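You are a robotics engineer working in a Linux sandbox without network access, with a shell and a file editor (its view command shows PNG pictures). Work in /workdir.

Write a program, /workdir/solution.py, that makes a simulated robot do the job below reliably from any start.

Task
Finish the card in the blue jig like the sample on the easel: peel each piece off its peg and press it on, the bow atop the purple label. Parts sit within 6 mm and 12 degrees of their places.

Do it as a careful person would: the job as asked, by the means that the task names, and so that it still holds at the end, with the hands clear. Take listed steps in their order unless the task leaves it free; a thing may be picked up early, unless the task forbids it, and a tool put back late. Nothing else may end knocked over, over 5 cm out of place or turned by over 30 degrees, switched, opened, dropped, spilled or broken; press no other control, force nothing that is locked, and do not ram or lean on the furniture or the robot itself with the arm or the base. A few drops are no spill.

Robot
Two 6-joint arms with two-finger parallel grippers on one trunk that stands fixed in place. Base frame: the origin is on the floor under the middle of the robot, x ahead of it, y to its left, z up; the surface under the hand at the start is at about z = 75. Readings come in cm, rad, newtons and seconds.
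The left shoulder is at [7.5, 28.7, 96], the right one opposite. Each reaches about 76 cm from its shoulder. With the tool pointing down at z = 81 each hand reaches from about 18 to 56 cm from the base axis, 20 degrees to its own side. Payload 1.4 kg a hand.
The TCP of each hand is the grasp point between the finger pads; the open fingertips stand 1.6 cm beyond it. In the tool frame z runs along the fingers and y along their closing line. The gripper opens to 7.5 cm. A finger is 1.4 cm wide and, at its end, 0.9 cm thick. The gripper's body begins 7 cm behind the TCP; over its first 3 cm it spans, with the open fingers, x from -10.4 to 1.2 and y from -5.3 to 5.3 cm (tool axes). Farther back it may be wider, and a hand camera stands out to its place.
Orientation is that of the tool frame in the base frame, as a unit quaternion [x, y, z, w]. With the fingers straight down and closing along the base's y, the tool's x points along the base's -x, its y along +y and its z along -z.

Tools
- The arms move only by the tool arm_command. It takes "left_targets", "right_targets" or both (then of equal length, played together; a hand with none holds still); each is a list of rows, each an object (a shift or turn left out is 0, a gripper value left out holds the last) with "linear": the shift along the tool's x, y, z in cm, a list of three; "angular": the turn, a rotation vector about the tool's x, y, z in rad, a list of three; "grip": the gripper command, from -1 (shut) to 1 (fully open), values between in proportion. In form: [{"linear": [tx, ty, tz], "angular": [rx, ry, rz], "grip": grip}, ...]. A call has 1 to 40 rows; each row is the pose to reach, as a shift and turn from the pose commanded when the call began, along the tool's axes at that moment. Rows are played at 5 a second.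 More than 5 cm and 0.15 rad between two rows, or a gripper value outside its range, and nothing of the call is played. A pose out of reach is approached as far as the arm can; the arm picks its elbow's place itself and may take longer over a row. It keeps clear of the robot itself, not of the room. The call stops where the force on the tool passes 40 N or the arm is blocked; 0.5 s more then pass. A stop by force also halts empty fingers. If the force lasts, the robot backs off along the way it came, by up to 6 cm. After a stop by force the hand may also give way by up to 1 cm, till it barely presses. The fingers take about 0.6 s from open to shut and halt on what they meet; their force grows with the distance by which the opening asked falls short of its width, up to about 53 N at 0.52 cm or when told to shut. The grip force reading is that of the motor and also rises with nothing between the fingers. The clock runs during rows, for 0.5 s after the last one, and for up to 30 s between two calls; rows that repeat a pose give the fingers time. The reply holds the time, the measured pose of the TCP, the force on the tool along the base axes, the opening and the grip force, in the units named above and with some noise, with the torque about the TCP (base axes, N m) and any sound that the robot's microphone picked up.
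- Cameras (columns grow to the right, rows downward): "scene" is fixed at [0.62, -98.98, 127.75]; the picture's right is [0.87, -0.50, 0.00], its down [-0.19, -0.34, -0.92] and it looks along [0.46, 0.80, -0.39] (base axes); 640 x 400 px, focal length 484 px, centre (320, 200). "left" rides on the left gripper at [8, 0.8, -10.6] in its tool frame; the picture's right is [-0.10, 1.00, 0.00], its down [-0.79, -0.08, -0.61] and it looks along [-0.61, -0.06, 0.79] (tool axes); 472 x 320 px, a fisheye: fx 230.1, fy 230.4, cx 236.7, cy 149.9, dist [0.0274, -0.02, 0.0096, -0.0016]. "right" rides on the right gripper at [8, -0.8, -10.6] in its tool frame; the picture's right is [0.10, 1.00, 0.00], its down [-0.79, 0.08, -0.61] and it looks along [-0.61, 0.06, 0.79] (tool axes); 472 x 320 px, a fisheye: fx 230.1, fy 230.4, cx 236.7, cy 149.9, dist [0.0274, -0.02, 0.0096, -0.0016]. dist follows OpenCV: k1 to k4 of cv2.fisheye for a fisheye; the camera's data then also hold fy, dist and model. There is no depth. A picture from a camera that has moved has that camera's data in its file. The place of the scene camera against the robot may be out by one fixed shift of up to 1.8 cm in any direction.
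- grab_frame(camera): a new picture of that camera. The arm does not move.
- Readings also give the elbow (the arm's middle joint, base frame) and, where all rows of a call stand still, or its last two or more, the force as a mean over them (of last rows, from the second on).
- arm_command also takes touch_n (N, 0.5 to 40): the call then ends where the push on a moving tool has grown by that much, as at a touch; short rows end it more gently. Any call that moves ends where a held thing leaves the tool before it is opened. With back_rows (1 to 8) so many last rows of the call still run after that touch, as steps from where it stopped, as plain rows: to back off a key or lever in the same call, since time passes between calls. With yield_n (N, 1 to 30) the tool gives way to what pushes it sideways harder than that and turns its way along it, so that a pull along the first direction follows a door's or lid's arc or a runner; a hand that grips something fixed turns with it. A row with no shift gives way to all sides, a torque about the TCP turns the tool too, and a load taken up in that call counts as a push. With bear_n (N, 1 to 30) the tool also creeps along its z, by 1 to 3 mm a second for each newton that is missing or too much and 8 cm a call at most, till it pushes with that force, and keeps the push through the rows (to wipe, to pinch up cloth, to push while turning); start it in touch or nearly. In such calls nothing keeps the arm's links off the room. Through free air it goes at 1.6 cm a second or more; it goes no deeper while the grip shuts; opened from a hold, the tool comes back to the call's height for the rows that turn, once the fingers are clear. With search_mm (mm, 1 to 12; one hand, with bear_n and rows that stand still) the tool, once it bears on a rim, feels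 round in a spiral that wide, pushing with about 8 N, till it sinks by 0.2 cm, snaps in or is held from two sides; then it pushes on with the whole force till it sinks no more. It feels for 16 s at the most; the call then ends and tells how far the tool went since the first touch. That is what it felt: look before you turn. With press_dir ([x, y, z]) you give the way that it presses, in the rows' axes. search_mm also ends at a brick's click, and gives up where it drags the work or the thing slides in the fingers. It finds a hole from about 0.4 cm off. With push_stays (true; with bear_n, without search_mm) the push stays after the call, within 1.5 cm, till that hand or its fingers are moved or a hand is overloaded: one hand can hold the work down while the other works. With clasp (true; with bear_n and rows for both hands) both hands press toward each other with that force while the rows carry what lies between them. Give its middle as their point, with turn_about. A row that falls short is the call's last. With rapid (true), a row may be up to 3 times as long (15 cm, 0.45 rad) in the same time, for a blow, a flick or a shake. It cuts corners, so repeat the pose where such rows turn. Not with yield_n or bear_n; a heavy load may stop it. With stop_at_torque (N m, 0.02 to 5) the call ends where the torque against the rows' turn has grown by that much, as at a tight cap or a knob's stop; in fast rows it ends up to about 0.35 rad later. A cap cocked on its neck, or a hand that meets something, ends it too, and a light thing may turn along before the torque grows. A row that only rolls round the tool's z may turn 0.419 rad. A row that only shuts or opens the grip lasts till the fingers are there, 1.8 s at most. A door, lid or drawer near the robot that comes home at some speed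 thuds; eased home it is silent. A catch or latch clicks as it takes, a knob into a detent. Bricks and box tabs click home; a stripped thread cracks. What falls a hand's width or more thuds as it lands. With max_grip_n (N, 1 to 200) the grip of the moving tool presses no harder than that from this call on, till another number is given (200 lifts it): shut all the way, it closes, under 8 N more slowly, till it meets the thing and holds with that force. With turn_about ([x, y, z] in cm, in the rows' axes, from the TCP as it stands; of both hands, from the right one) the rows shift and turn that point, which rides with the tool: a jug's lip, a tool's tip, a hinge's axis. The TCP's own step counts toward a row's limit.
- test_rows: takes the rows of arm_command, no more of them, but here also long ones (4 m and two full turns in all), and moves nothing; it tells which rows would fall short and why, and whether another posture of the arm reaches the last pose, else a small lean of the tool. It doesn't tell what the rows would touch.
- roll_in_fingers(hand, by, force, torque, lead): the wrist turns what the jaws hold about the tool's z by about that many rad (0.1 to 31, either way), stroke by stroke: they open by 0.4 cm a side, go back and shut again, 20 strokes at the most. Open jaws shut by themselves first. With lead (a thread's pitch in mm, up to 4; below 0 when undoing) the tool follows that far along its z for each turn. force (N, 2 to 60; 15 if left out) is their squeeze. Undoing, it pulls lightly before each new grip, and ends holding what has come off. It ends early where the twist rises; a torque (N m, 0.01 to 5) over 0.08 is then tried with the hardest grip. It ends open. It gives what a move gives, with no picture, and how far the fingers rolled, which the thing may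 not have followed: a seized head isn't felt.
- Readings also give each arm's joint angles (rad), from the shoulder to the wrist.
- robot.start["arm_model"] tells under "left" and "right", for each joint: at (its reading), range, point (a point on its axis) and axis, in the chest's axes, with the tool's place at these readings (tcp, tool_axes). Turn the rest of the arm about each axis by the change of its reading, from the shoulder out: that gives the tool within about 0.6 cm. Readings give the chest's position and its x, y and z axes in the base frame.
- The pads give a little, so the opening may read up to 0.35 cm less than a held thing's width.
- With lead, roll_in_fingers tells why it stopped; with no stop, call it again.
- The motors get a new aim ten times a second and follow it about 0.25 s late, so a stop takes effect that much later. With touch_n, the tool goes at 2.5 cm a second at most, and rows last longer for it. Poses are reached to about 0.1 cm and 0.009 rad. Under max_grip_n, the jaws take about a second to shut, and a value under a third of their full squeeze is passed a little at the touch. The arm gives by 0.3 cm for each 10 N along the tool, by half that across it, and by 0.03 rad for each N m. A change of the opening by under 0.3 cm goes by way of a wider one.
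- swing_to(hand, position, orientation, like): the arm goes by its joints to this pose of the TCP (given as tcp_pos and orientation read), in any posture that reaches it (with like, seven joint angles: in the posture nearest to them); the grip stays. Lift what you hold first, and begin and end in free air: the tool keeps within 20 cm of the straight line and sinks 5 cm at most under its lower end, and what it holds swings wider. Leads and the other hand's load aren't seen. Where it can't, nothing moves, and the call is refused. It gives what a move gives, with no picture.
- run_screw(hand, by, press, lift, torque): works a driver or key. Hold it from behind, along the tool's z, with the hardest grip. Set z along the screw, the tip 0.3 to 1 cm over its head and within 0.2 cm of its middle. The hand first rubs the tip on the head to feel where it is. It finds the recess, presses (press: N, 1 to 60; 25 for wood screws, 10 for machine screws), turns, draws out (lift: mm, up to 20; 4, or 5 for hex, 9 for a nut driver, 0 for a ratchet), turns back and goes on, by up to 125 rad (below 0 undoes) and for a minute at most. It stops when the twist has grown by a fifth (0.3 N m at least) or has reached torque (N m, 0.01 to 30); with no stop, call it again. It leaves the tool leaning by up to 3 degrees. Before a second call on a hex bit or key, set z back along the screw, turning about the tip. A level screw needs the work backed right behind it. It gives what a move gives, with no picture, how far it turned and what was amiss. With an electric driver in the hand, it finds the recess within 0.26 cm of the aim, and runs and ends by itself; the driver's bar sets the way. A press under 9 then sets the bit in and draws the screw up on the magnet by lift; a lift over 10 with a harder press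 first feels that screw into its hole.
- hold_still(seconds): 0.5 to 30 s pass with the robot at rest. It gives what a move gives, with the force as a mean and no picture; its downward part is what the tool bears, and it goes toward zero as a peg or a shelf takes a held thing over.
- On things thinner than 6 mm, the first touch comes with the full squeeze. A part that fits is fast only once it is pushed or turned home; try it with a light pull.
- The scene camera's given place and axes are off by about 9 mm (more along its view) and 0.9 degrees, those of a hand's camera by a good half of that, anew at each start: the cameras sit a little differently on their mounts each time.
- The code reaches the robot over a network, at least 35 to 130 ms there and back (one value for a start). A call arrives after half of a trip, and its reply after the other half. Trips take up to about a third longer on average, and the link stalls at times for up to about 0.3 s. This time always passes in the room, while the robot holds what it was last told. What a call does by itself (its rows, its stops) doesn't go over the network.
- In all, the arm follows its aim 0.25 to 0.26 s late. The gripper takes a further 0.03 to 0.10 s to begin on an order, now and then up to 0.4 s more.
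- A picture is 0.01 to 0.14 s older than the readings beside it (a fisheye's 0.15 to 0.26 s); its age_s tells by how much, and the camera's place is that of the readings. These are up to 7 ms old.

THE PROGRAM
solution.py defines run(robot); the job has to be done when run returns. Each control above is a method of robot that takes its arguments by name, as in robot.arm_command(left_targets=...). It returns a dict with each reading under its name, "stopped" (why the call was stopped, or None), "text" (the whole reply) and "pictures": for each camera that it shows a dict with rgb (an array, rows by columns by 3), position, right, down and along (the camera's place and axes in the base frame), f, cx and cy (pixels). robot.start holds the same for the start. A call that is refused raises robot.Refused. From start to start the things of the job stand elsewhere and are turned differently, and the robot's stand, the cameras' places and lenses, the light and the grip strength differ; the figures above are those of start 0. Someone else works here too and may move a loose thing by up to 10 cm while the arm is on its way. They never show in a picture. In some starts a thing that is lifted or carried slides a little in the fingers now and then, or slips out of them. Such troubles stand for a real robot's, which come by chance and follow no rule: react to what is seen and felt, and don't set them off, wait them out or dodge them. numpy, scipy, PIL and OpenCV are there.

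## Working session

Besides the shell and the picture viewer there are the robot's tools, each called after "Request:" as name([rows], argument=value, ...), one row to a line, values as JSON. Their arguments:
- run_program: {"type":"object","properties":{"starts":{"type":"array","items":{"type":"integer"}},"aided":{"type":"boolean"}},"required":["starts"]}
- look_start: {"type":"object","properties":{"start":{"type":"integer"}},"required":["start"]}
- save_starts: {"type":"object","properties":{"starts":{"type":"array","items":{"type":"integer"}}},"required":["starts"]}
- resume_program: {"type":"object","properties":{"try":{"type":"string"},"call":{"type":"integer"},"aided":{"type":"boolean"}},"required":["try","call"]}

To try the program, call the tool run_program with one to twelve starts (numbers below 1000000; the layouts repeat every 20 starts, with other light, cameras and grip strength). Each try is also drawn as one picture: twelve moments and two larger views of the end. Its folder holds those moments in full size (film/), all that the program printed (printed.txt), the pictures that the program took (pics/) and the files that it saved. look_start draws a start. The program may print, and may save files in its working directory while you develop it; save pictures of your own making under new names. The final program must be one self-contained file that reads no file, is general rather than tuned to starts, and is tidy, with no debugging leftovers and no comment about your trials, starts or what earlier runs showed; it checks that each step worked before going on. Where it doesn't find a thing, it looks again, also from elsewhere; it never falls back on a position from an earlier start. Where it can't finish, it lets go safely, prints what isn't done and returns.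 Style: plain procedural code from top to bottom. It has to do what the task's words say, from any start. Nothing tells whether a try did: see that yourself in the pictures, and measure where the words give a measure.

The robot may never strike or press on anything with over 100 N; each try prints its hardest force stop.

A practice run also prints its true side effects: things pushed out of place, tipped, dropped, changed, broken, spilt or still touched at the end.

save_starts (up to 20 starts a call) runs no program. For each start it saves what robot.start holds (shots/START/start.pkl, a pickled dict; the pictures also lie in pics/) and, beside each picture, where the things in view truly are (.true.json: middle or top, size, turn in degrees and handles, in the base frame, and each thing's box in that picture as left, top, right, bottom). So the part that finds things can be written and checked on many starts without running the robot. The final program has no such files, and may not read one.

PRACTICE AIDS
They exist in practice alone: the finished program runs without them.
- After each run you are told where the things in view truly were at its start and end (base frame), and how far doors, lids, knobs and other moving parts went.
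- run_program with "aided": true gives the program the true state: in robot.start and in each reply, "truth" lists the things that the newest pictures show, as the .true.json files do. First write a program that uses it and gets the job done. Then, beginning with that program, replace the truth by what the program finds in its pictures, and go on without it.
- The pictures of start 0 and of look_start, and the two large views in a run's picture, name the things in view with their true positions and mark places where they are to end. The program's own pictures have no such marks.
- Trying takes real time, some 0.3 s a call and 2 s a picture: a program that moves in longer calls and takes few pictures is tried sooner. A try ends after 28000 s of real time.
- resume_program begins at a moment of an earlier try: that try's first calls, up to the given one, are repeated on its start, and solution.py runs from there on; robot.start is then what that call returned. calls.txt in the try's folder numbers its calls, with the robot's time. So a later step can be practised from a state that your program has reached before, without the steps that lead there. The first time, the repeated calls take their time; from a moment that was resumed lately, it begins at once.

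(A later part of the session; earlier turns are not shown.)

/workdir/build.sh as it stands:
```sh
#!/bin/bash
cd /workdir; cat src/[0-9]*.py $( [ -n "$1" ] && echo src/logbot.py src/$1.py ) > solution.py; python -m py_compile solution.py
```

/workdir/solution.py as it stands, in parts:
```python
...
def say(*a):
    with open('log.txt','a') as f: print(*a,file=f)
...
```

```bash
cd /workdir; for s in 434 454 474 494; do echo $s; grep "^MEASURE\|^GRASP\|max_g=7.5\|^PICK\|^PUT\|  touch\|  hover" runs/084_start$s/log.txt | cut -c1-150 | head -9; done
```

```text
434
MEASURE pumpkin try 1 True (26.51 -9.42 0.80 y126 t9) true(26.5 -9.3 0.6 y126 t11) miss 29.84 126 #33
GRASP pumpkin ready True left cost 13.4 final 1 fall 0.00 w 5.8/7.1 lean 9 (26.46 -9.27 0.56 y-61 t11)
  hover (26.46 -9.27 0.56 y-61 t11) (26.51 -9.42 0.80 y126 t9) true(26.5 -9.3 0.6 y126 t11)
  touch 0.03
    #46 l n2 [] max_g=7.5 -> (26.57 -9.21 0.70 y-61 t11) F [-1  0  1] gap 5.8 11.3  
    #47 l n2 [] max_g=7.5 -> (26.57 -9.21 0.70 y-61 t11) F [0 0 1] gap 5.8 11.0  
PICK pumpkin ok #50
  touch -0.10
PUT pumpkin ok (-2.67 -3.25 1.16 y-0 t0) #59
454
MEASURE pumpkin try 1 True (26.52 -9.40 0.76 y126 t10) true(26.5 -9.3 0.6 y126 t11) miss 29.84 126 #32
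GRASP pumpkin ready True right cost 12.0 final 0 fall 0.27 w 3.9/5.2 lean -11 (27.46 -8.71 0.59 y-129 t14)
  hover (27.46 -8.73 0.59 y-129 t14) (26.52 -9.42 0.75 y126 t10) true(26.5 -9.3 0.6 y126 t11)
  touch -0.13
    #44 r n2 [] max_g=7.5 -> (27.46 -8.68 0.52 y-129 t14) F [0 0 0] gap 3.6 7.5  
    #45 r n2 [] max_g=7.5 -> (27.46 -8.68 0.52 y-129 t14) F [0 0 0] gap 3.6 7.0  
PICK pumpkin ok #48
  touch -0.01
PUT pumpkin ok (24.09 14.07 0.52 y-60 t0) #57
474
MEASURE pumpkin try 1 True (26.52 -9.40 0.81 y126 t9) true(26.5 -9.3 0.6 y126 t11) miss 29.84 126 #33
GRASP pumpkin ready True left cost 13.7 final 1 fall 0.00 w 5.8/7.1 lean 9 (26.35 -9.13 0.61 y-54 t11)
  hover (26.35 -9.13 0.61 y-54 t11) (26.52 -9.40 0.81 y126 t9) true(26.5 -9.3 0.6 y126 t11)
  touch 0.01
    #48 l n2 [] max_g=7.5 -> (26.33 -9.26 0.58 y-54 t11) F [-1  2  1] gap 5.77 12.0  
    #49 l n2 [] max_g=7.5 -> (26.33 -9.26 0.58 y-54 t11) F [-1  4  0] gap 5.77 12.0  
PICK pumpkin ok #52
  touch -0.18
PUT pumpkin ok (-2.66 -3.24 1.16 y-0 t0) #61
494
MEASURE pumpkin try 1 True (26.51 -9.41 0.77 y126 t9) true(26.5 -9.3 0.6 y126 t11) miss 29.83 125 #32
GRASP pumpkin ready True left cost 13.8 final 1 fall 0.00 w 5.8/7.1 lean 9 (26.46 -9.27 0.56 y-61 t11)
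  hover (26.46 -9.27 0.56 y-61 t11) (26.51 -9.41 0.77 y126 t9) true(26.5 -9.3 0.6 y126 t11)
  touch 0.06
    #48 l n2 [] max_g=7.5 -> (26.71 -9.28 0.66 y-61 t11) F [-1  2  1] gap 5.82 7.1  
    #49 l n2 [] max_g=7.5 -> (26.71 -9.28 0.66 y-61 t11) F [-1  3  1] gap 5.82 7.4  
PICK pumpkin ok #52
  touch -0.10
PUT pumpkin ok (-2.78 -3.13 1.23 y0 t0) #63
```

```bash
cd /workdir; ./build.sh; diff final_075.py solution.py; awk 'length>120' solution.py; python -c "import solution"; grep -c "say(\|pickle" solution.py; cp solution.py final_085.py; cp -r src src_bak_085
```

```text
783c783
<     With makeshift, any two nearly parallel sides will do."""
---
>     With makeshift, any two nearly parallel sides will do; on the pumpkin, whose sides are hollow, as a last resort."""
792c792,793
<                 ways.append((angle, offset, 1 + 8 * abs(high - low) + 2 * abs(high + low) + 2 * abs(offset)))
---
>                 cost = 8 * abs(high - low) + 2 * abs(high + low) + 2 * abs(offset)
>                 ways.append((angle, offset, cost + (9 if name == "pumpkin" else 1)))
1206c1207,1209
<     """The ways to grip a piece at a pose; with makeshift, also the poorer ones that a tight spot may call for."""
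---
>     """The ways to grip a piece at a pose; with makeshift, also the poorer ones that a tight spot may call for.
> 
>     Near the table's edge a missed piece may be lost, so a narrow opening and the pumpkin's stem cost more there."""
1227c1230,1231
<     cost += 3 * skewed + 2 * np.abs(slope) + 12 * ledge.clip(0) + 4 * near
---
>     unsure = (spare < 1) | ((width > 4.3) & (piece["name"] == "pumpkin"))
>     cost += 3 * skewed + 2 * np.abs(slope) + 12 * ledge.clip(0) + 4 * near + 7 * unsure * (at[1, 3] < TABLE_EDGE + 4)
1455a1460,1467
> def close_on(w, hand, width):
>     """Grip something of this width. The fingers first stop just under it, so as not to wedge what they have missed."""
>     for opening in (width - 0.7, 0):
>         if set_gap(w, hand, opening, GRIP_N) or abs(gap(w, hand) - width) > 0.5:
>             return False
>     return True
> 
> 
1463,1464c1475
<         least = grasp["width"] * (0.5 if piece["name"] == "bow" else 0.8)
<         gripped = not set_gap(w, hand, 0, GRIP_N) and least < gap(w, hand) < grasp["width"] + 0.5
---
>         gripped = close_on(w, hand, grasp["width"])
0
```

Request:
run_program(starts=[510,511,512,513,514,515,516,517,518,519])

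```text
start 510: the program ran to its end; ended at 972 s after 459 calls; force stops 0; side effects: none; picture: runs/085_start510/film.png
truly, at the start (base frame, cm): moon sticker middle [38.5, 10.4, 76.0], turned -3.0 degrees; round label sticker middle [21.7, 2.6, 75.2], turned -123.0 degrees; pumpkin sticker middle [30.7, -14.1, 75.8], turned -136.0 degrees; bat sticker middle [38.6, -19.7, 75.2], turned -89.0 degrees; banner sticker middle [42.9, -1.3, 75.2], turned -150.0 degrees; ribbon bow middle [40.3, -7.6, 75.8], turned 131.0 degrees; bare black card middle [31.5, 16.0, 75.7], turned -90.0 degrees; glue stick cap middle [50.0, 14.5, 82.8], turned 90.0 degrees; glue stick middle [50.0, 14.5, 79.0], turned 90.0 degrees; sample easel middle [40.5, 32.8, 82.5], turned -109.0 degrees; punch lever middle [57.8, -3.5, 80.4], turned to -0.0 degrees (shut 0.0, open 17.0); circle punch middle [58.0, -3.5, 77.3], turned 90.0 degrees; purple card strip middle [62.0, 5.5, 75.0], turned 93.0 degrees; tablet middle [61.5, -32.4, 75.8], turned 90.0 degrees; burnisher middle [68.0, -17.0, 75.2], turned 90.0 degrees
truly, at the end (base frame, cm): moon sticker middle [34.7, 15.9, 76.0], turned 57.0 degrees; round label sticker middle [34.5, 15.4, 76.4], turned -90.0 degrees; pumpkin sticker middle [28.3, 18.8, 76.0], turned -90.0 degrees; bat sticker middle [29.5, 14.0, 76.0], turned -90.0 degrees; banner sticker middle [26.6, 13.9, 76.0], turned -92.0 degrees; ribbon bow middle [35.2, 15.4, 77.0], turned -91.0 degrees; sample easel middle [40.5, 32.8, 82.5], turned -109.0 degrees; bare black card middle [31.4, 16.1, 75.7], turned -90.0 degrees; glue stick cap middle [50.0, 14.5, 82.8], turned 90.0 degrees; glue stick middle [50.0, 14.5, 79.0], turned 90.0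 degrees; tablet middle [61.5, -32.4, 75.8], turned 90.0 degrees; bare acrylic block middle [64.9, -52.1, 75.9], turned 130.0 degrees
truly, parts that move: punch lever turns from 0 (shut) to 17 (open) degrees: -0 at the start, -0 to -0 on the way, -0 at the end; press crank turns from 0 (shut) to 1440 (open) degrees: 0 at the start, 0 to 0 on the way, 0 at the end; steel roller turns from -10 (shut) to 1100 (open) degrees: 0 at the start, 0 to 0 on the way, 0 at the end; tablet power key slides from 0 (shut) to 2 (open) mm: -0 at the start, -0 to -0 on the way, -0 at the end
All six pieces are pressed on in their places.

start 511: the program ran to its end; ended at 1181 s after 584 calls; force stops 0; side effects: none; picture: runs/085_start511/film.png
truly, at the start (base frame, cm): moon sticker middle [47.8, 6.4, 75.9], turned 150.0 degrees; round label sticker middle [46.9, -13.5, 75.8], turned 41.0 degrees; pumpkin sticker middle [56.0, -18.1, 75.2], turned 6.0 degrees; bat sticker middle [58.6, -8.7, 75.2], turned -28.0 degrees; banner sticker middle [36.5, -10.2, 75.2], turned 58.0 degrees; ribbon bow middle [46.0, -4.6, 76.0], turned 177.0 degrees; bare black card middle [46.5, 16.0, 75.7], turned -90.0 degrees; glue stick cap middle [65.0, 14.5, 82.8], turned 90.0 degrees; sample easel middle [53.8, 35.9, 82.5], turned -73.0 degrees; glue stick middle [65.0, 14.5, 79.0], turned 90.0 degrees
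truly, at the end (base frame, cm): moon sticker middle [49.7, 15.8, 76.0], turned -150.0 degrees; round label sticker middle [49.4, 15.2, 76.4], turned -91.0 degrees; pumpkin sticker middle [43.2, 18.4, 76.0], turned -89.0 degrees; bat sticker middle [44.1, 13.9, 76.0], turned -91.0 degrees; banner sticker middle [41.5, 13.9, 76.0], turned -91.0 degrees; ribbon bow middle [49.9, 15.5, 77.0], turned -88.0 degrees; sample easel middle [53.8, 35.9, 82.5], turned -73.0 degrees; bare black card middle [46.5, 16.0, 75.7], turned -90.0 degrees; glue stick cap middle [65.0, 14.5, 82.8], turned 90.0 degrees; glue stick middle [65.0, 14.5, 79.0], turned 90.0 degrees
truly, parts that move: punch lever turns from 0 (shut) to 17 (open) degrees: -0 at the start, -0 to -0 on the way, -0 at the end; press crank turns from 0 (shut) to 1440 (open) degrees: 0 at the start, 0 to 0 on the way, 0 at the end; steel roller turns from -10 (shut) to 1100 (open) degrees: 0 at the start, 0 to 0 on the way, 0 at the end; tablet power key slides from 0 (shut) to 2 (open) mm: -0 at the start, -0 to -0 on the way, -0 at the end
All six pieces are pressed on in their places.

start 512: the program ran to its end; ended at 1327 s after 635 calls; force stops 0; side effects: none; picture: runs/085_start512/film.png
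truly, at the start (base frame, cm): moon sticker middle [33.1, 2.1, 75.7], turned 14.0 degrees; round label sticker middle [52.7, 2.6, 75.2], turned 123.0 degrees; pumpkin sticker middle [41.4, -19.8, 75.2], turned -177.0 degrees; bat sticker middle [52.7, -4.3, 75.2], turned 135.0 degrees; banner sticker middle [38.6, 8.6, 75.8], turned 19.0 degrees; ribbon bow middle [40.2, -4.1, 76.0], turned -89.0 degrees; bare black card middle [41.5, 16.0, 75.7], turned -90.0 degrees; sample easel middle [51.1, 32.9, 82.5], turned -124.0 degrees; glue stick cap middle [60.0, 14.5, 82.8], turned 90.0 degrees; glue stick middle [60.0, 14.5, 79.0], turned 90.0 degrees; punch lever middle [67.8, -3.5, 80.4], turned to -0.0 degrees (shut 0.0, open 17.0); circle punch middle [68.0, -3.5, 77.3], turned 90.0 degrees; purple card strip middle [72.0, 5.5, 75.0], turned 93.0 degrees
truly, at the end (base frame, cm): moon sticker middle [44.8, 15.9, 76.0], turned -68.0 degrees; round label sticker middle [44.3, 15.5, 76.4], turned -88.0 degrees; pumpkin sticker middle [38.5, 18.8, 76.0], turned -90.0 degrees; bat sticker middle [39.5, 14.1, 76.0], turned -90.0 degrees; banner sticker middle [36.7, 14.1, 76.0], turned -90.0 degrees; ribbon bow middle [45.2, 15.5, 77.0], turned -92.0 degrees; sample easel middle [51.1, 32.9, 82.5], turned -124.0 degrees; bare black card middle [41.4, 16.1, 75.7], turned -90.0 degrees; glue stick cap middle [60.0, 14.5, 82.8], turned 90.0 degrees; glue stick middle [60.0, 14.5, 79.0], turned 90.0 degrees
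truly, parts that move: punch lever turns from 0 (shut) to 17 (open) degrees: -0 at the start, -0 to -0 on the way, -0 at the end; press crank turns from 0 (shut) to 1440 (open) degrees: 0 at the start, 0 to 0 on the way, 0 at the end; steel roller turns from -10 (shut) to 1100 (open) degrees: 0 at the start, 0 to 0 on the way, 0 at the end; tablet power key slides from 0 (shut) to 2 (open) mm: -0 at the start, -0 to -0 on the way, -0 at the end
All six pieces are pressed on in their places.

start 513: the program ran to its end; ended at 1375 s after 678 calls; force stops 0; side effects: none; picture: runs/085_start513/film.png
truly, at the start (base frame, cm): moon sticker middle [33.9, 2.3, 75.9], turned 69.0 degrees; round label sticker middle [41.6, -22.2, 75.6], turned 143.0 degrees; pumpkin sticker middle [49.6, -16.5, 75.2], turned -118.0 degrees; bat sticker middle [46.0, 4.8, 75.8], turned -14.0 degrees; banner sticker middle [27.4, -22.7, 75.2], turned 91.0 degrees; ribbon bow middle [46.5, -4.5, 75.4], turned 92.0 degrees; bare black card middle [36.5, 11.0, 75.7], turned -90.0 degrees; glue stick cap middle [55.0, 9.5, 82.8], turned 90.0 degrees; glue stick middle [55.0, 9.5, 79.0], turned 90.0 degrees; sample easel middle [44.4, 28.2, 82.5], turned -98.0 degrees; punch lever middle [62.8, -8.5, 80.4], turned to -0.0 degrees (shut 0.0, open 17.0); circle punch middle [63.0, -8.5, 77.3], turned 90.0 degrees; tablet middle [66.5, -37.4, 75.8], turned 90.0 degrees
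truly, at the end (base frame, cm): moon sticker middle [39.6, 11.0, 76.0], turned 149.0 degrees; round label sticker middle [39.3, 10.5, 76.4], turned -90.0 degrees; pumpkin sticker middle [33.4, 13.6, 76.0], turned -91.0 degrees; bat sticker middle [34.2, 9.0, 76.0], turned -99.0 degrees; banner sticker middle [31.4, 9.1, 76.0], turned -90.0 degrees; ribbon bow middle [40.2, 10.3, 77.0], turned -91.0 degrees; sample easel middle [44.4, 28.2, 82.5], turned -98.0 degrees; bare black card middle [36.5, 11.0, 75.7], turned -90.0 degrees; glue stick cap middle [55.0, 9.5, 82.8], turned 90.0 degrees; tablet middle [66.5, -37.4, 75.8], turned 90.0 degrees; glue stick middle [55.0, 9.5, 79.0], turned 90.0 degrees
truly, parts that move: punch lever turns from 0 (shut) to 17 (open) degrees: -0 at the start, -0 to -0 on the way, -0 at the end; press crank turns from 0 (shut) to 1440 (open) degrees: 0 at the start, 0 to 0 on the way, 0 at the end; steel roller turns from -10 (shut) to 1100 (open) degrees: 0 at the start, 0 to 0 on the way, 0 at the end; tablet power key slides from 0 (shut) to 2 (open) mm: -0 at the start, -0 to -0 on the way, -0 at the end
All six pieces are pressed on in their places.

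start 514: the program ran to its end; ended at 937 s after 422 calls; force stops 0; side effects: none; picture: runs/085_start514/film.png
truly, at the start (base frame, cm): moon sticker middle [43.6, 0.6, 75.2], turned -123.0 degrees; round label sticker middle [27.8, 0.0, 75.8], turned -150.0 degrees; pumpkin sticker middle [22.2, -15.5, 75.6], turned 36.0 degrees; bat sticker middle [42.0, -16.6, 75.2], turned -78.0 degrees; banner sticker middle [26.5, -7.4, 75.8], turned -170.0 degrees; ribbon bow middle [34.4, -4.8, 76.0], turned -17.0 degrees; bare black card middle [31.5, 11.0, 75.7], turned -90.0 degrees; glue stick cap middle [50.0, 9.5, 82.8], turned 90.0 degrees; sample easel middle [40.2, 26.3, 82.5], turned -111.0 degrees; glue stick middle [50.0, 9.5, 79.0], turned 90.0 degrees; punch lever middle [57.8, -8.5, 80.4], turned to -0.0 degrees (shut 0.0, open 17.0); circle punch middle [58.0, -8.5, 77.3], turned 90.0 degrees; tablet middle [61.5, -37.4, 75.8], turned 90.0 degrees; burnisher middle [68.0, -22.1, 75.2], turned 90.0 degrees; purple card strip middle [62.0, 0.5, 75.0], turned 93.0 degrees; button dish middle [70.5, -11.0, 76.2], turned 90.0 degrees
truly, at the end (base frame, cm): moon sticker middle [34.8, 10.9, 76.0], turned -104.0 degrees; round label sticker middle [34.4, 10.5, 76.4], turned -89.0 degrees; pumpkin sticker middle [28.1, 13.7, 76.0], turned -89.0 degrees; bat sticker middle [29.5, 9.0, 76.0], turned -89.0 degrees; banner sticker middle [26.7, 8.9, 76.0], turned -89.0 degrees; ribbon bow middle [35.0, 10.7, 77.0], turned -95.0 degrees; sample easel middle [40.2, 26.3, 82.5], turned -111.0 degrees; bare black card middle [31.5, 11.0, 75.7], turned -90.0 degrees; glue stick cap middle [50.0, 9.5, 82.8], turned 90.0 degrees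; tablet middle [61.5, -37.4, 75.8], turned 90.0 degrees; glue stick middle [50.0, 9.5, 79.0], turned 90.0 degrees; punch lever middle [57.8, -8.5, 80.4], turned to -0.0 degrees (shut 0.0, open 17.0); circle punch middle [58.0, -8.5, 77.3], turned 90.0 degrees; bare acrylic block middle [64.9, -57.1, 75.9], turned 130.0 degrees
truly, parts that move: punch lever turns from 0 (shut) to 17 (open) degrees: -0 at the start, -0 to -0 on the way, -0 at the end; press crank turns from 0 (shut) to 1440 (open) degrees: 0 at the start, 0 to 0 on the way, 0 at the end; steel roller turns from -10 (shut) to 1100 (open) degrees: 0 at the start, 0 to 0 on the way, 0 at the end; tablet power key slides from 0 (shut) to 2 (open) mm: -0 at the start, -0 to -0 on the way, -0 at the end
All six pieces are pressed on in their places.

start 515: the program ran to its end; ended at 1317 s after 558 calls; force stops 0; side effects: none; picture: runs/085_start515/film.png
truly, at the start (base frame, cm): moon sticker middle [58.7, -14.1, 75.2], turned 18.0 degrees; round label sticker middle [58.9, -6.5, 75.2], turned 114.0 degrees; pumpkin sticker middle [47.8, -19.9, 75.2], turned 90.0 degrees; bat sticker middle [37.8, 7.2, 75.2], turned 0.0 degrees; banner sticker middle [37.1, -17.3, 75.5], turned -114.0 degrees; ribbon bow middle [36.9, -6.2, 75.4], turned 131.0 degrees; bare black card middle [46.5, 16.0, 75.7], turned -90.0 degrees; sample easel middle [51.8, 32.2, 82.5], turned -83.0 degrees
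truly, at the end (base frame, cm): moon sticker middle [49.9, 15.9, 76.0], turned 158.0 degrees; round label sticker middle [49.6, 15.7, 76.4], turned -91.0 degrees; pumpkin sticker middle [43.4, 18.8, 76.0], turned -90.0 degrees; bat sticker middle [44.4, 14.2, 76.0], turned -91.0 degrees; banner sticker middle [41.7, 14.0, 76.0], turned -90.0 degrees; ribbon bow middle [50.1, 15.6, 77.0], turned -93.0 degrees; sample easel middle [51.8, 32.2, 82.5], turned -83.0 degrees; bare black card middle [46.5, 16.0, 75.7], turned -90.0 degrees; glue stick cap middle [65.0, 14.5, 82.8], turned 90.0 degrees
truly, parts that move: punch lever turns from 0 (shut) to 17 (open) degrees: -0 at the start, -0 to -0 on the way, -0 at the end; press crank turns from 0 (shut) to 1440 (open) degrees: 0 at the start, 0 to 0 on the way, 0 at the end; tablet power key slides from 0 (shut) to 2 (open) mm: -0 at the start, -0 to -0 on the way, -0 at the end; steel roller turns from -10 (shut) to 1100 (open) degrees: 0 at the start, 0 to 0 on the way, 0 at the end
All six pieces are pressed on in their places.

start 516: the program ran to its end; ended at 1245 s after 566 calls; force stops 0; side effects: none; picture: runs/085_start516/film.png
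truly, at the start (base frame, cm): moon sticker middle [60.3, -7.5, 75.2], turned 83.0 degrees; round label sticker middle [42.5, 4.8, 75.8], turned -137.0 degrees; pumpkin sticker middle [53.1, 11.3, 76.0], turned -9.0 degrees; bat sticker middle [38.3, -19.8, 75.2], turned -6.0 degrees; banner sticker middle [53.8, -16.1, 75.8], turned -167.0 degrees; ribbon bow middle [35.6, -6.7, 75.4], turned 70.0 degrees; bare black card middle [46.5, 16.0, 75.7], turned -90.0 degrees; sample easel middle [44.6, 35.7, 82.5], turned -105.0 degrees; glue stick cap middle [65.0, 14.5, 82.8], turned 90.0 degrees; glue stick middle [65.0, 14.5, 79.0], turned 90.0 degrees
truly, at the end (base frame, cm): moon sticker middle [49.8, 15.8, 76.0], turned -125.0 degrees; round label sticker middle [49.6, 15.7, 76.4], turned -88.0 degrees; pumpkin sticker middle [43.4, 18.7, 76.0], turned -91.0 degrees; bat sticker middle [44.6, 14.2, 76.0], turned -89.0 degrees; banner sticker middle [41.8, 14.0, 76.0], turned -89.0 degrees; ribbon bow middle [50.1, 15.5, 77.0], turned -90.0 degrees; sample easel middle [44.6, 35.7, 82.5], turned -105.0 degrees; bare black card middle [46.5, 16.1, 75.7], turned -90.0 degrees; glue stick cap middle [65.0, 14.5, 82.8], turned 90.0 degrees
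truly, parts that move: punch lever turns from 0 (shut) to 17 (open) degrees: -0 at the start, -0 to -0 on the way, -0 at the end; press crank turns from 0 (shut) to 1440 (open) degrees: 0 at the start, 0 to 0 on the way, 0 at the end; tablet power key slides from 0 (shut) to 2 (open) mm: -0 at the start, -0 to -0 on the way, -0 at the end
All six pieces are pressed on in their places.

start 517: the program ran to its end; ended at 1328 s after 576 calls; force stops 0; side effects: none; picture: runs/085_start517/film.png
truly, at the start (base frame, cm): moon sticker middle [38.8, -12.0, 75.2], turned 23.0 degrees; round label sticker middle [17.4, -16.8, 75.6], turned -122.0 degrees; pumpkin sticker middle [24.3, 2.5, 75.6], turned -121.0 degrees; bat sticker middle [38.0, -3.4, 75.2], turned 40.0 degrees; banner sticker middle [36.0, -24.4, 75.2], turned -93.0 degrees; ribbon bow middle [16.1, -5.8, 75.4], turned 131.0 degrees; bare black card middle [26.5, 11.0, 75.7], turned -90.0 degrees; glue stick cap middle [45.0, 9.5, 82.8], turned 90.0 degrees; glue stick middle [45.0, 9.5, 79.0], turned 90.0 degrees; sample easel middle [24.9, 25.7, 82.5], turned -86.0 degrees; punch lever middle [52.8, -8.5, 80.4], turned to -0.0 degrees (shut 0.0, open 17.0); circle punch middle [53.0, -8.5, 77.3], turned 90.0 degrees; tablet middle [56.5, -37.4, 75.8], turned 90.0 degrees; purple card strip middle [57.0, 0.5, 75.0], turned 93.0 degrees; burnisher middle [63.0, -22.1, 75.2], turned 90.0 degrees; pick-up tool middle [68.5, -20.6, 75.9], turned -13.0 degrees
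truly, at the end (base frame, cm): moon sticker middle [29.7, 11.0, 76.0], turned -17.0 degrees; round label sticker middle [29.4, 10.3, 76.4], turned -91.0 degrees; pumpkin sticker middle [23.3, 13.5, 76.0], turned -89.0 degrees; bat sticker middle [24.4, 9.1, 76.0], turned -90.0 degrees; banner sticker middle [21.7, 9.0, 76.0], turned -90.0 degrees; ribbon bow middle [30.5, 10.5, 77.0], turned -86.0 degrees; sample easel middle [24.9, 25.7, 82.5], turned -86.0 degrees; tablet middle [56.5, -37.4, 75.8], turned 90.0 degrees; tablet power key middle [53.0, -23.7, 75.8], slid to -0.0 (shut 0.0, open 0.2); glue stick cap middle [45.0, 9.5, 82.8], turned 90.0 degrees; bare black card middle [26.5, 11.0, 75.7], turned -90.0 degrees; glue stick middle [45.0, 9.5, 79.0], turned 90.0 degrees; punch lever middle [52.8, -8.5, 80.4], turned to -0.0 degrees (shut 0.0, open 17.0); press crank middle [71.0, 30.9, 88.2], turned to 0.0 degrees (shut 0.0, open 1440.0); bare acrylic block middle [59.9, -57.1, 75.9], turned 130.0 degrees; circle punch middle [53.0, -8.5, 77.3], turned 90.0 degrees
truly, parts that move: punch lever turns from 0 (shut) to 17 (open) degrees: -0 at the start, -0 to -0 on the way, -0 at the end; steel roller turns from -10 (shut) to 1100 (open) degrees: 0 at the start, 0 to 0 on the way, 0 at the end; press crank turns from 0 (shut) to 1440 (open) degrees: 0 at the start, 0 to 0 on the way, 0 at the end; tablet power key slides from 0 (shut) to 2 (open) mm: -0 at the start, -0 to -0 on the way, -0 at the end
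All six pieces are pressed on in their places.

start 518: the program ran to its end; ended at 1046 s after 471 calls; force stops 0; side effects: none; picture: runs/085_start518/film.png
truly, at the start (base frame, cm): moon sticker middle [48.4, -14.2, 75.2], turned 10.0 degrees; round label sticker middle [28.2, -17.4, 75.6], turned -51.0 degrees; pumpkin sticker middle [30.6, 10.3, 76.0], turned 29.0 degrees; bat sticker middle [46.9, 4.8, 75.2], turned -85.0 degrees; banner sticker middle [37.3, -19.4, 75.2], turned 0.0 degrees; ribbon bow middle [26.0, -7.9, 75.4], turned 135.0 degrees; bare black card middle [36.5, 16.0, 75.7], turned -90.0 degrees; sample easel middle [38.8, 32.8, 82.5], turned -91.0 degrees; glue stick cap middle [55.0, 14.5, 82.8], turned 90.0 degrees; glue stick middle [55.0, 14.5, 79.0], turned 90.0 degrees; punch lever middle [62.8, -3.5, 80.4], turned to -0.0 degrees (shut 0.0, open 17.0); circle punch middle [63.0, -3.5, 77.3], turned 90.0 degrees; purple card strip middle [67.0, 5.5, 75.0], turned 93.0 degrees
truly, at the end (base frame, cm): moon sticker middle [39.7, 15.7, 76.0], turned 100.0 degrees; round label sticker middle [39.3, 15.5, 76.4], turned -88.0 degrees; pumpkin sticker middle [33.3, 18.7, 76.0], turned -90.0 degrees; bat sticker middle [34.3, 14.1, 76.0], turned -90.0 degrees; banner sticker middle [31.6, 14.0, 76.0], turned -90.0 degrees; ribbon bow middle [40.0, 15.8, 77.0], turned -98.0 degrees; sample easel middle [38.8, 32.8, 82.5], turned -91.0 degrees; bare black card middle [36.4, 16.1, 75.7], turned -90.0 degrees; glue stick cap middle [55.0, 14.5, 82.8], turned 90.0 degrees; glue stick middle [55.0, 14.5, 79.0], turned 90.0 degrees; tablet middle [66.5, -32.4, 75.8], turned 90.0 degrees
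truly, parts that move: punch lever turns from 0 (shut) to 17 (open) degrees: -0 at the start, -0 to -0 on the way, -0 at the end; press crank turns from 0 (shut) to 1440 (open) degrees: 0 at the start, 0 to 0 on the way, 0 at the end; tablet power key slides from 0 (shut) to 2 (open) mm: -0 at the start, -0 to -0 on the way, -0 at the end; steel roller turns from -10 (shut) to 1100 (open) degrees: 0 at the start, 0 to 0 on the way, 0 at the end
All six pieces are pressed on in their places.

start 519: the program ran to its end; ended at 1151 s after 508 calls; force stops 0; side effects: none; picture: runs/085_start519/film.png
truly, at the start (base frame, cm): moon sticker middle [23.6, 5.7, 76.0], turned 154.0 degrees; round label sticker middle [17.2, -23.2, 75.2], turned -118.0 degrees; pumpkin sticker middle [39.7, -16.6, 75.2], turned -171.0 degrees; bat sticker middle [17.0, -11.9, 75.6], turned -177.0 degrees; banner sticker middle [34.8, -10.7, 75.7], turned -99.0 degrees; ribbon bow middle [35.2, 3.6, 76.0], turned -62.0 degrees; glue stick cap middle [45.0, 9.5, 82.8], turned 90.0 degrees; bare black card middle [26.5, 11.0, 75.7], turned -90.0 degrees; sample easel middle [36.8, 26.8, 82.5], turned -94.0 degrees; glue stick middle [45.0, 9.5, 79.0], turned 90.0 degrees; punch lever middle [52.8, -8.5, 80.4], turned to -0.0 degrees (shut 0.0, open 17.0); circle punch middle [53.0, -8.5, 77.3], turned 90.0 degrees; purple card strip middle [57.0, 0.5, 75.0], turned 93.0 degrees; burnisher middle [63.0, -22.1, 75.2], turned 90.0 degrees; tablet middle [56.5, -37.4, 75.8], turned 90.0 degrees; embossing press middle [71.0, 21.0, 83.4], turned 90.0 degrees
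truly, at the end (base frame, cm): moon sticker middle [29.7, 10.9, 76.0], turned 174.0 degrees; round label sticker middle [29.4, 10.4, 76.4], turned -88.0 degrees; pumpkin sticker middle [23.3, 13.6, 76.0], turned -89.0 degrees; bat sticker middle [24.6, 8.9, 76.0], turned -91.0 degrees; banner sticker middle [21.7, 9.0, 76.0], turned -90.0 degrees; ribbon bow middle [30.4, 10.3, 77.0], turned -90.0 degrees; sample easel middle [36.8, 26.8, 82.5], turned -94.0 degrees; tablet middle [56.5, -37.4, 75.8], turned 90.0 degrees; tablet power key middle [53.0, -23.7, 75.8], slid to -0.0 (shut 0.0, open 0.2); glue stick cap middle [45.0, 9.5, 82.8], turned 90.0 degrees; bare black card middle [26.5, 11.0, 75.7], turned -90.0 degrees; glue stick middle [45.0, 9.5, 79.0], turned 90.0 degrees; punch lever middle [52.8, -8.5, 80.4], turned to -0.0 degrees (shut 0.0, open 17.0); press crank middle [71.0, 30.9, 88.2], turned to 0.0 degrees (shut 0.0, open 1440.0); bare acrylic block middle [59.9, -57.1, 75.9], turned 130.0 degrees; circle punch middle [53.0, -8.5, 77.3], turned 90.0 degrees
truly, parts that move: punch lever turns from 0 (shut) to 17 (open) degrees: -0 at the start, -0 to -0 on the way, -0 at the end; press crank turns from 0 (shut) to 1440 (open) degrees: 0 at the start, 0 to 0 on the way, 0 at the end; steel roller turns from -10 (shut) to 1100 (open) degrees: 0 at the start, 0 to 0 on the way, 0 at the end; tablet power key slides from 0 (shut) to 2 (open) mm: -0 at the start, -0 to -0 on the way, -0 at the end
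All six pieces are pressed on in their places.
```

```bash
cd /workdir; cmp solution.py final_085.py && echo same; wc solution.py; cat /tmp/chk.py; python /tmp/chk.py <<'EOF'
510 31.4 16.1 34.7 15.9 57 34.5 15.4 -90 28.3 18.8 -90 29.5 14.0 -90 26.6 13.9 -92 35.2 15.4 -91
511 46.5 16.0 49.7 15.8 -150 49.4 15.2 -91 43.2 18.4 -89 44.1 13.9 -91 41.5 13.9 -91 49.9 15.5 -88
512 41.4 16.1 44.8 15.9 -68 44.3 15.5 -88 38.5 18.8 -90 39.5 14.1 -90 36.7 14.1 -90 45.2 15.5 -92
513 36.5 11.0 39.6 11.0 149 39.3 10.5 -90 33.4 13.6 -91 34.2 9.0 -99 31.4 9.1 -90 40.2 10.3 -91
514 31.5 11.0 34.8 10.9 -104 34.4 10.5 -89 28.1 13.7 -89 29.5 9.0 -89 26.7 8.9 -89 35.0 10.7 -95
515 46.5 16.0 49.9 15.9 158 49.6 15.7 -91 43.4 18.8 -90 44.4 14.2 -91 41.7 14.0 -90 50.1 15.6 -93
516 46.5 16.1 49.8 15.8 -125 49.6 15.7 -88 43.4 18.7 -91 44.6 14.2 -89 41.8 14.0 -89 50.1 15.5 -90
517 26.5 11.0 29.7 11.0 -17 29.4 10.3 -91 23.3 13.5 -89 24.4 9.1 -90 21.7 9.0 -90 30.5 10.5 -86
518 36.4 16.1 39.7 15.7 100 39.3 15.5 -88 33.3 18.7 -90 34.3 14.1 -90 31.6 14.0 -90 40.0 15.8 -98
519 26.5 11.0 29.7 10.9 174 29.4 10.4 -88 23.3 13.6 -89 24.6 8.9 -91 21.7 9.0 -90 30.4 10.3 -90
EOF
```

```text
same
 1751 11525 86408 solution.py
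import numpy as np,sys
G={'moon':(0.16,3.19),'label':(0.56,2.9),'pumpkin':(-2.66,-3.16),'bat':(2.04,-1.89),'banner':(2.04,-4.84),'bow':(0.56,3.83)}
for l in sys.stdin:
    if not l.strip(): continue
    s,*v=l.split(); v=np.float64(v); c=v[:2]; P=v[2:].reshape(6,3); o=[]
    for (n,g),p in zip(G.items(),P):
        o.append((n,10*np.hypot(p[0]-c[0]-g[1],p[1]-c[1]+g[0]),0 if n=='moon' else abs(p[2]+90)))
    print(s,' '.join('%s %.1fmm/%d'%x for x in o),'| max %.1f mm %d deg'%(max(x[1] for x in o),max(x[2] for x in o)))
510 moon 1.2mm/0 label 2.4mm/0 pumpkin 0.7mm/0 bat 0.6mm/0 banner 1.6mm/2 bow 1.4mm/1 | max 2.4 mm 2 deg
511 moon 0.4mm/0 label 2.4mm/1 pumpkin 3.0mm/1 bat 5.1mm/1 banner 1.7mm/1 bow 4.3mm/2 | max 5.1 mm 2 deg
512 moon 2.1mm/0 label 0.4mm/2 pumpkin 2.6mm/0 bat 0.4mm/0 banner 1.5mm/0 bow 0.5mm/2 | max 2.6 mm 2 deg
513 moon 1.8mm/0 label 1.2mm/0 pumpkin 0.8mm/1 bat 4.1mm/9 banner 3.0mm/0 bow 1.9mm/1 | max 4.1 mm 9 deg
514 moon 1.3mm/0 label 0.6mm/1 pumpkin 2.4mm/1 bat 1.2mm/1 banner 0.7mm/1 bow 4.2mm/5 | max 4.2 mm 5 deg
515 moon 2.2mm/0 label 3.3mm/1 pumpkin 1.5mm/0 bat 3.2mm/1 banner 0.6mm/0 bow 2.8mm/3 | max 3.3 mm 3 deg
516 moon 1.8mm/0 label 2.6mm/2 pumpkin 0.8mm/1 bat 1.4mm/1 banner 1.5mm/1 bow 2.3mm/0 | max 2.6 mm 2 deg
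517 moon 1.6mm/0 label 1.4mm/1 pumpkin 1.6mm/1 bat 2.5mm/0 banner 0.6mm/0 bow 1.8mm/4 | max 2.5 mm 4 deg
518 moon 2.6mm/0 label 0.4mm/2 pumpkin 0.8mm/0 bat 2.1mm/0 banner 0.7mm/0 bow 3.5mm/8 | max 3.5 mm 8 deg
519 moon 0.6mm/0 label 0.4mm/2 pumpkin 0.7mm/1 bat 0.6mm/1 banner 0.6mm/0 bow 1.6mm/0 | max 1.6 mm 2 deg
```

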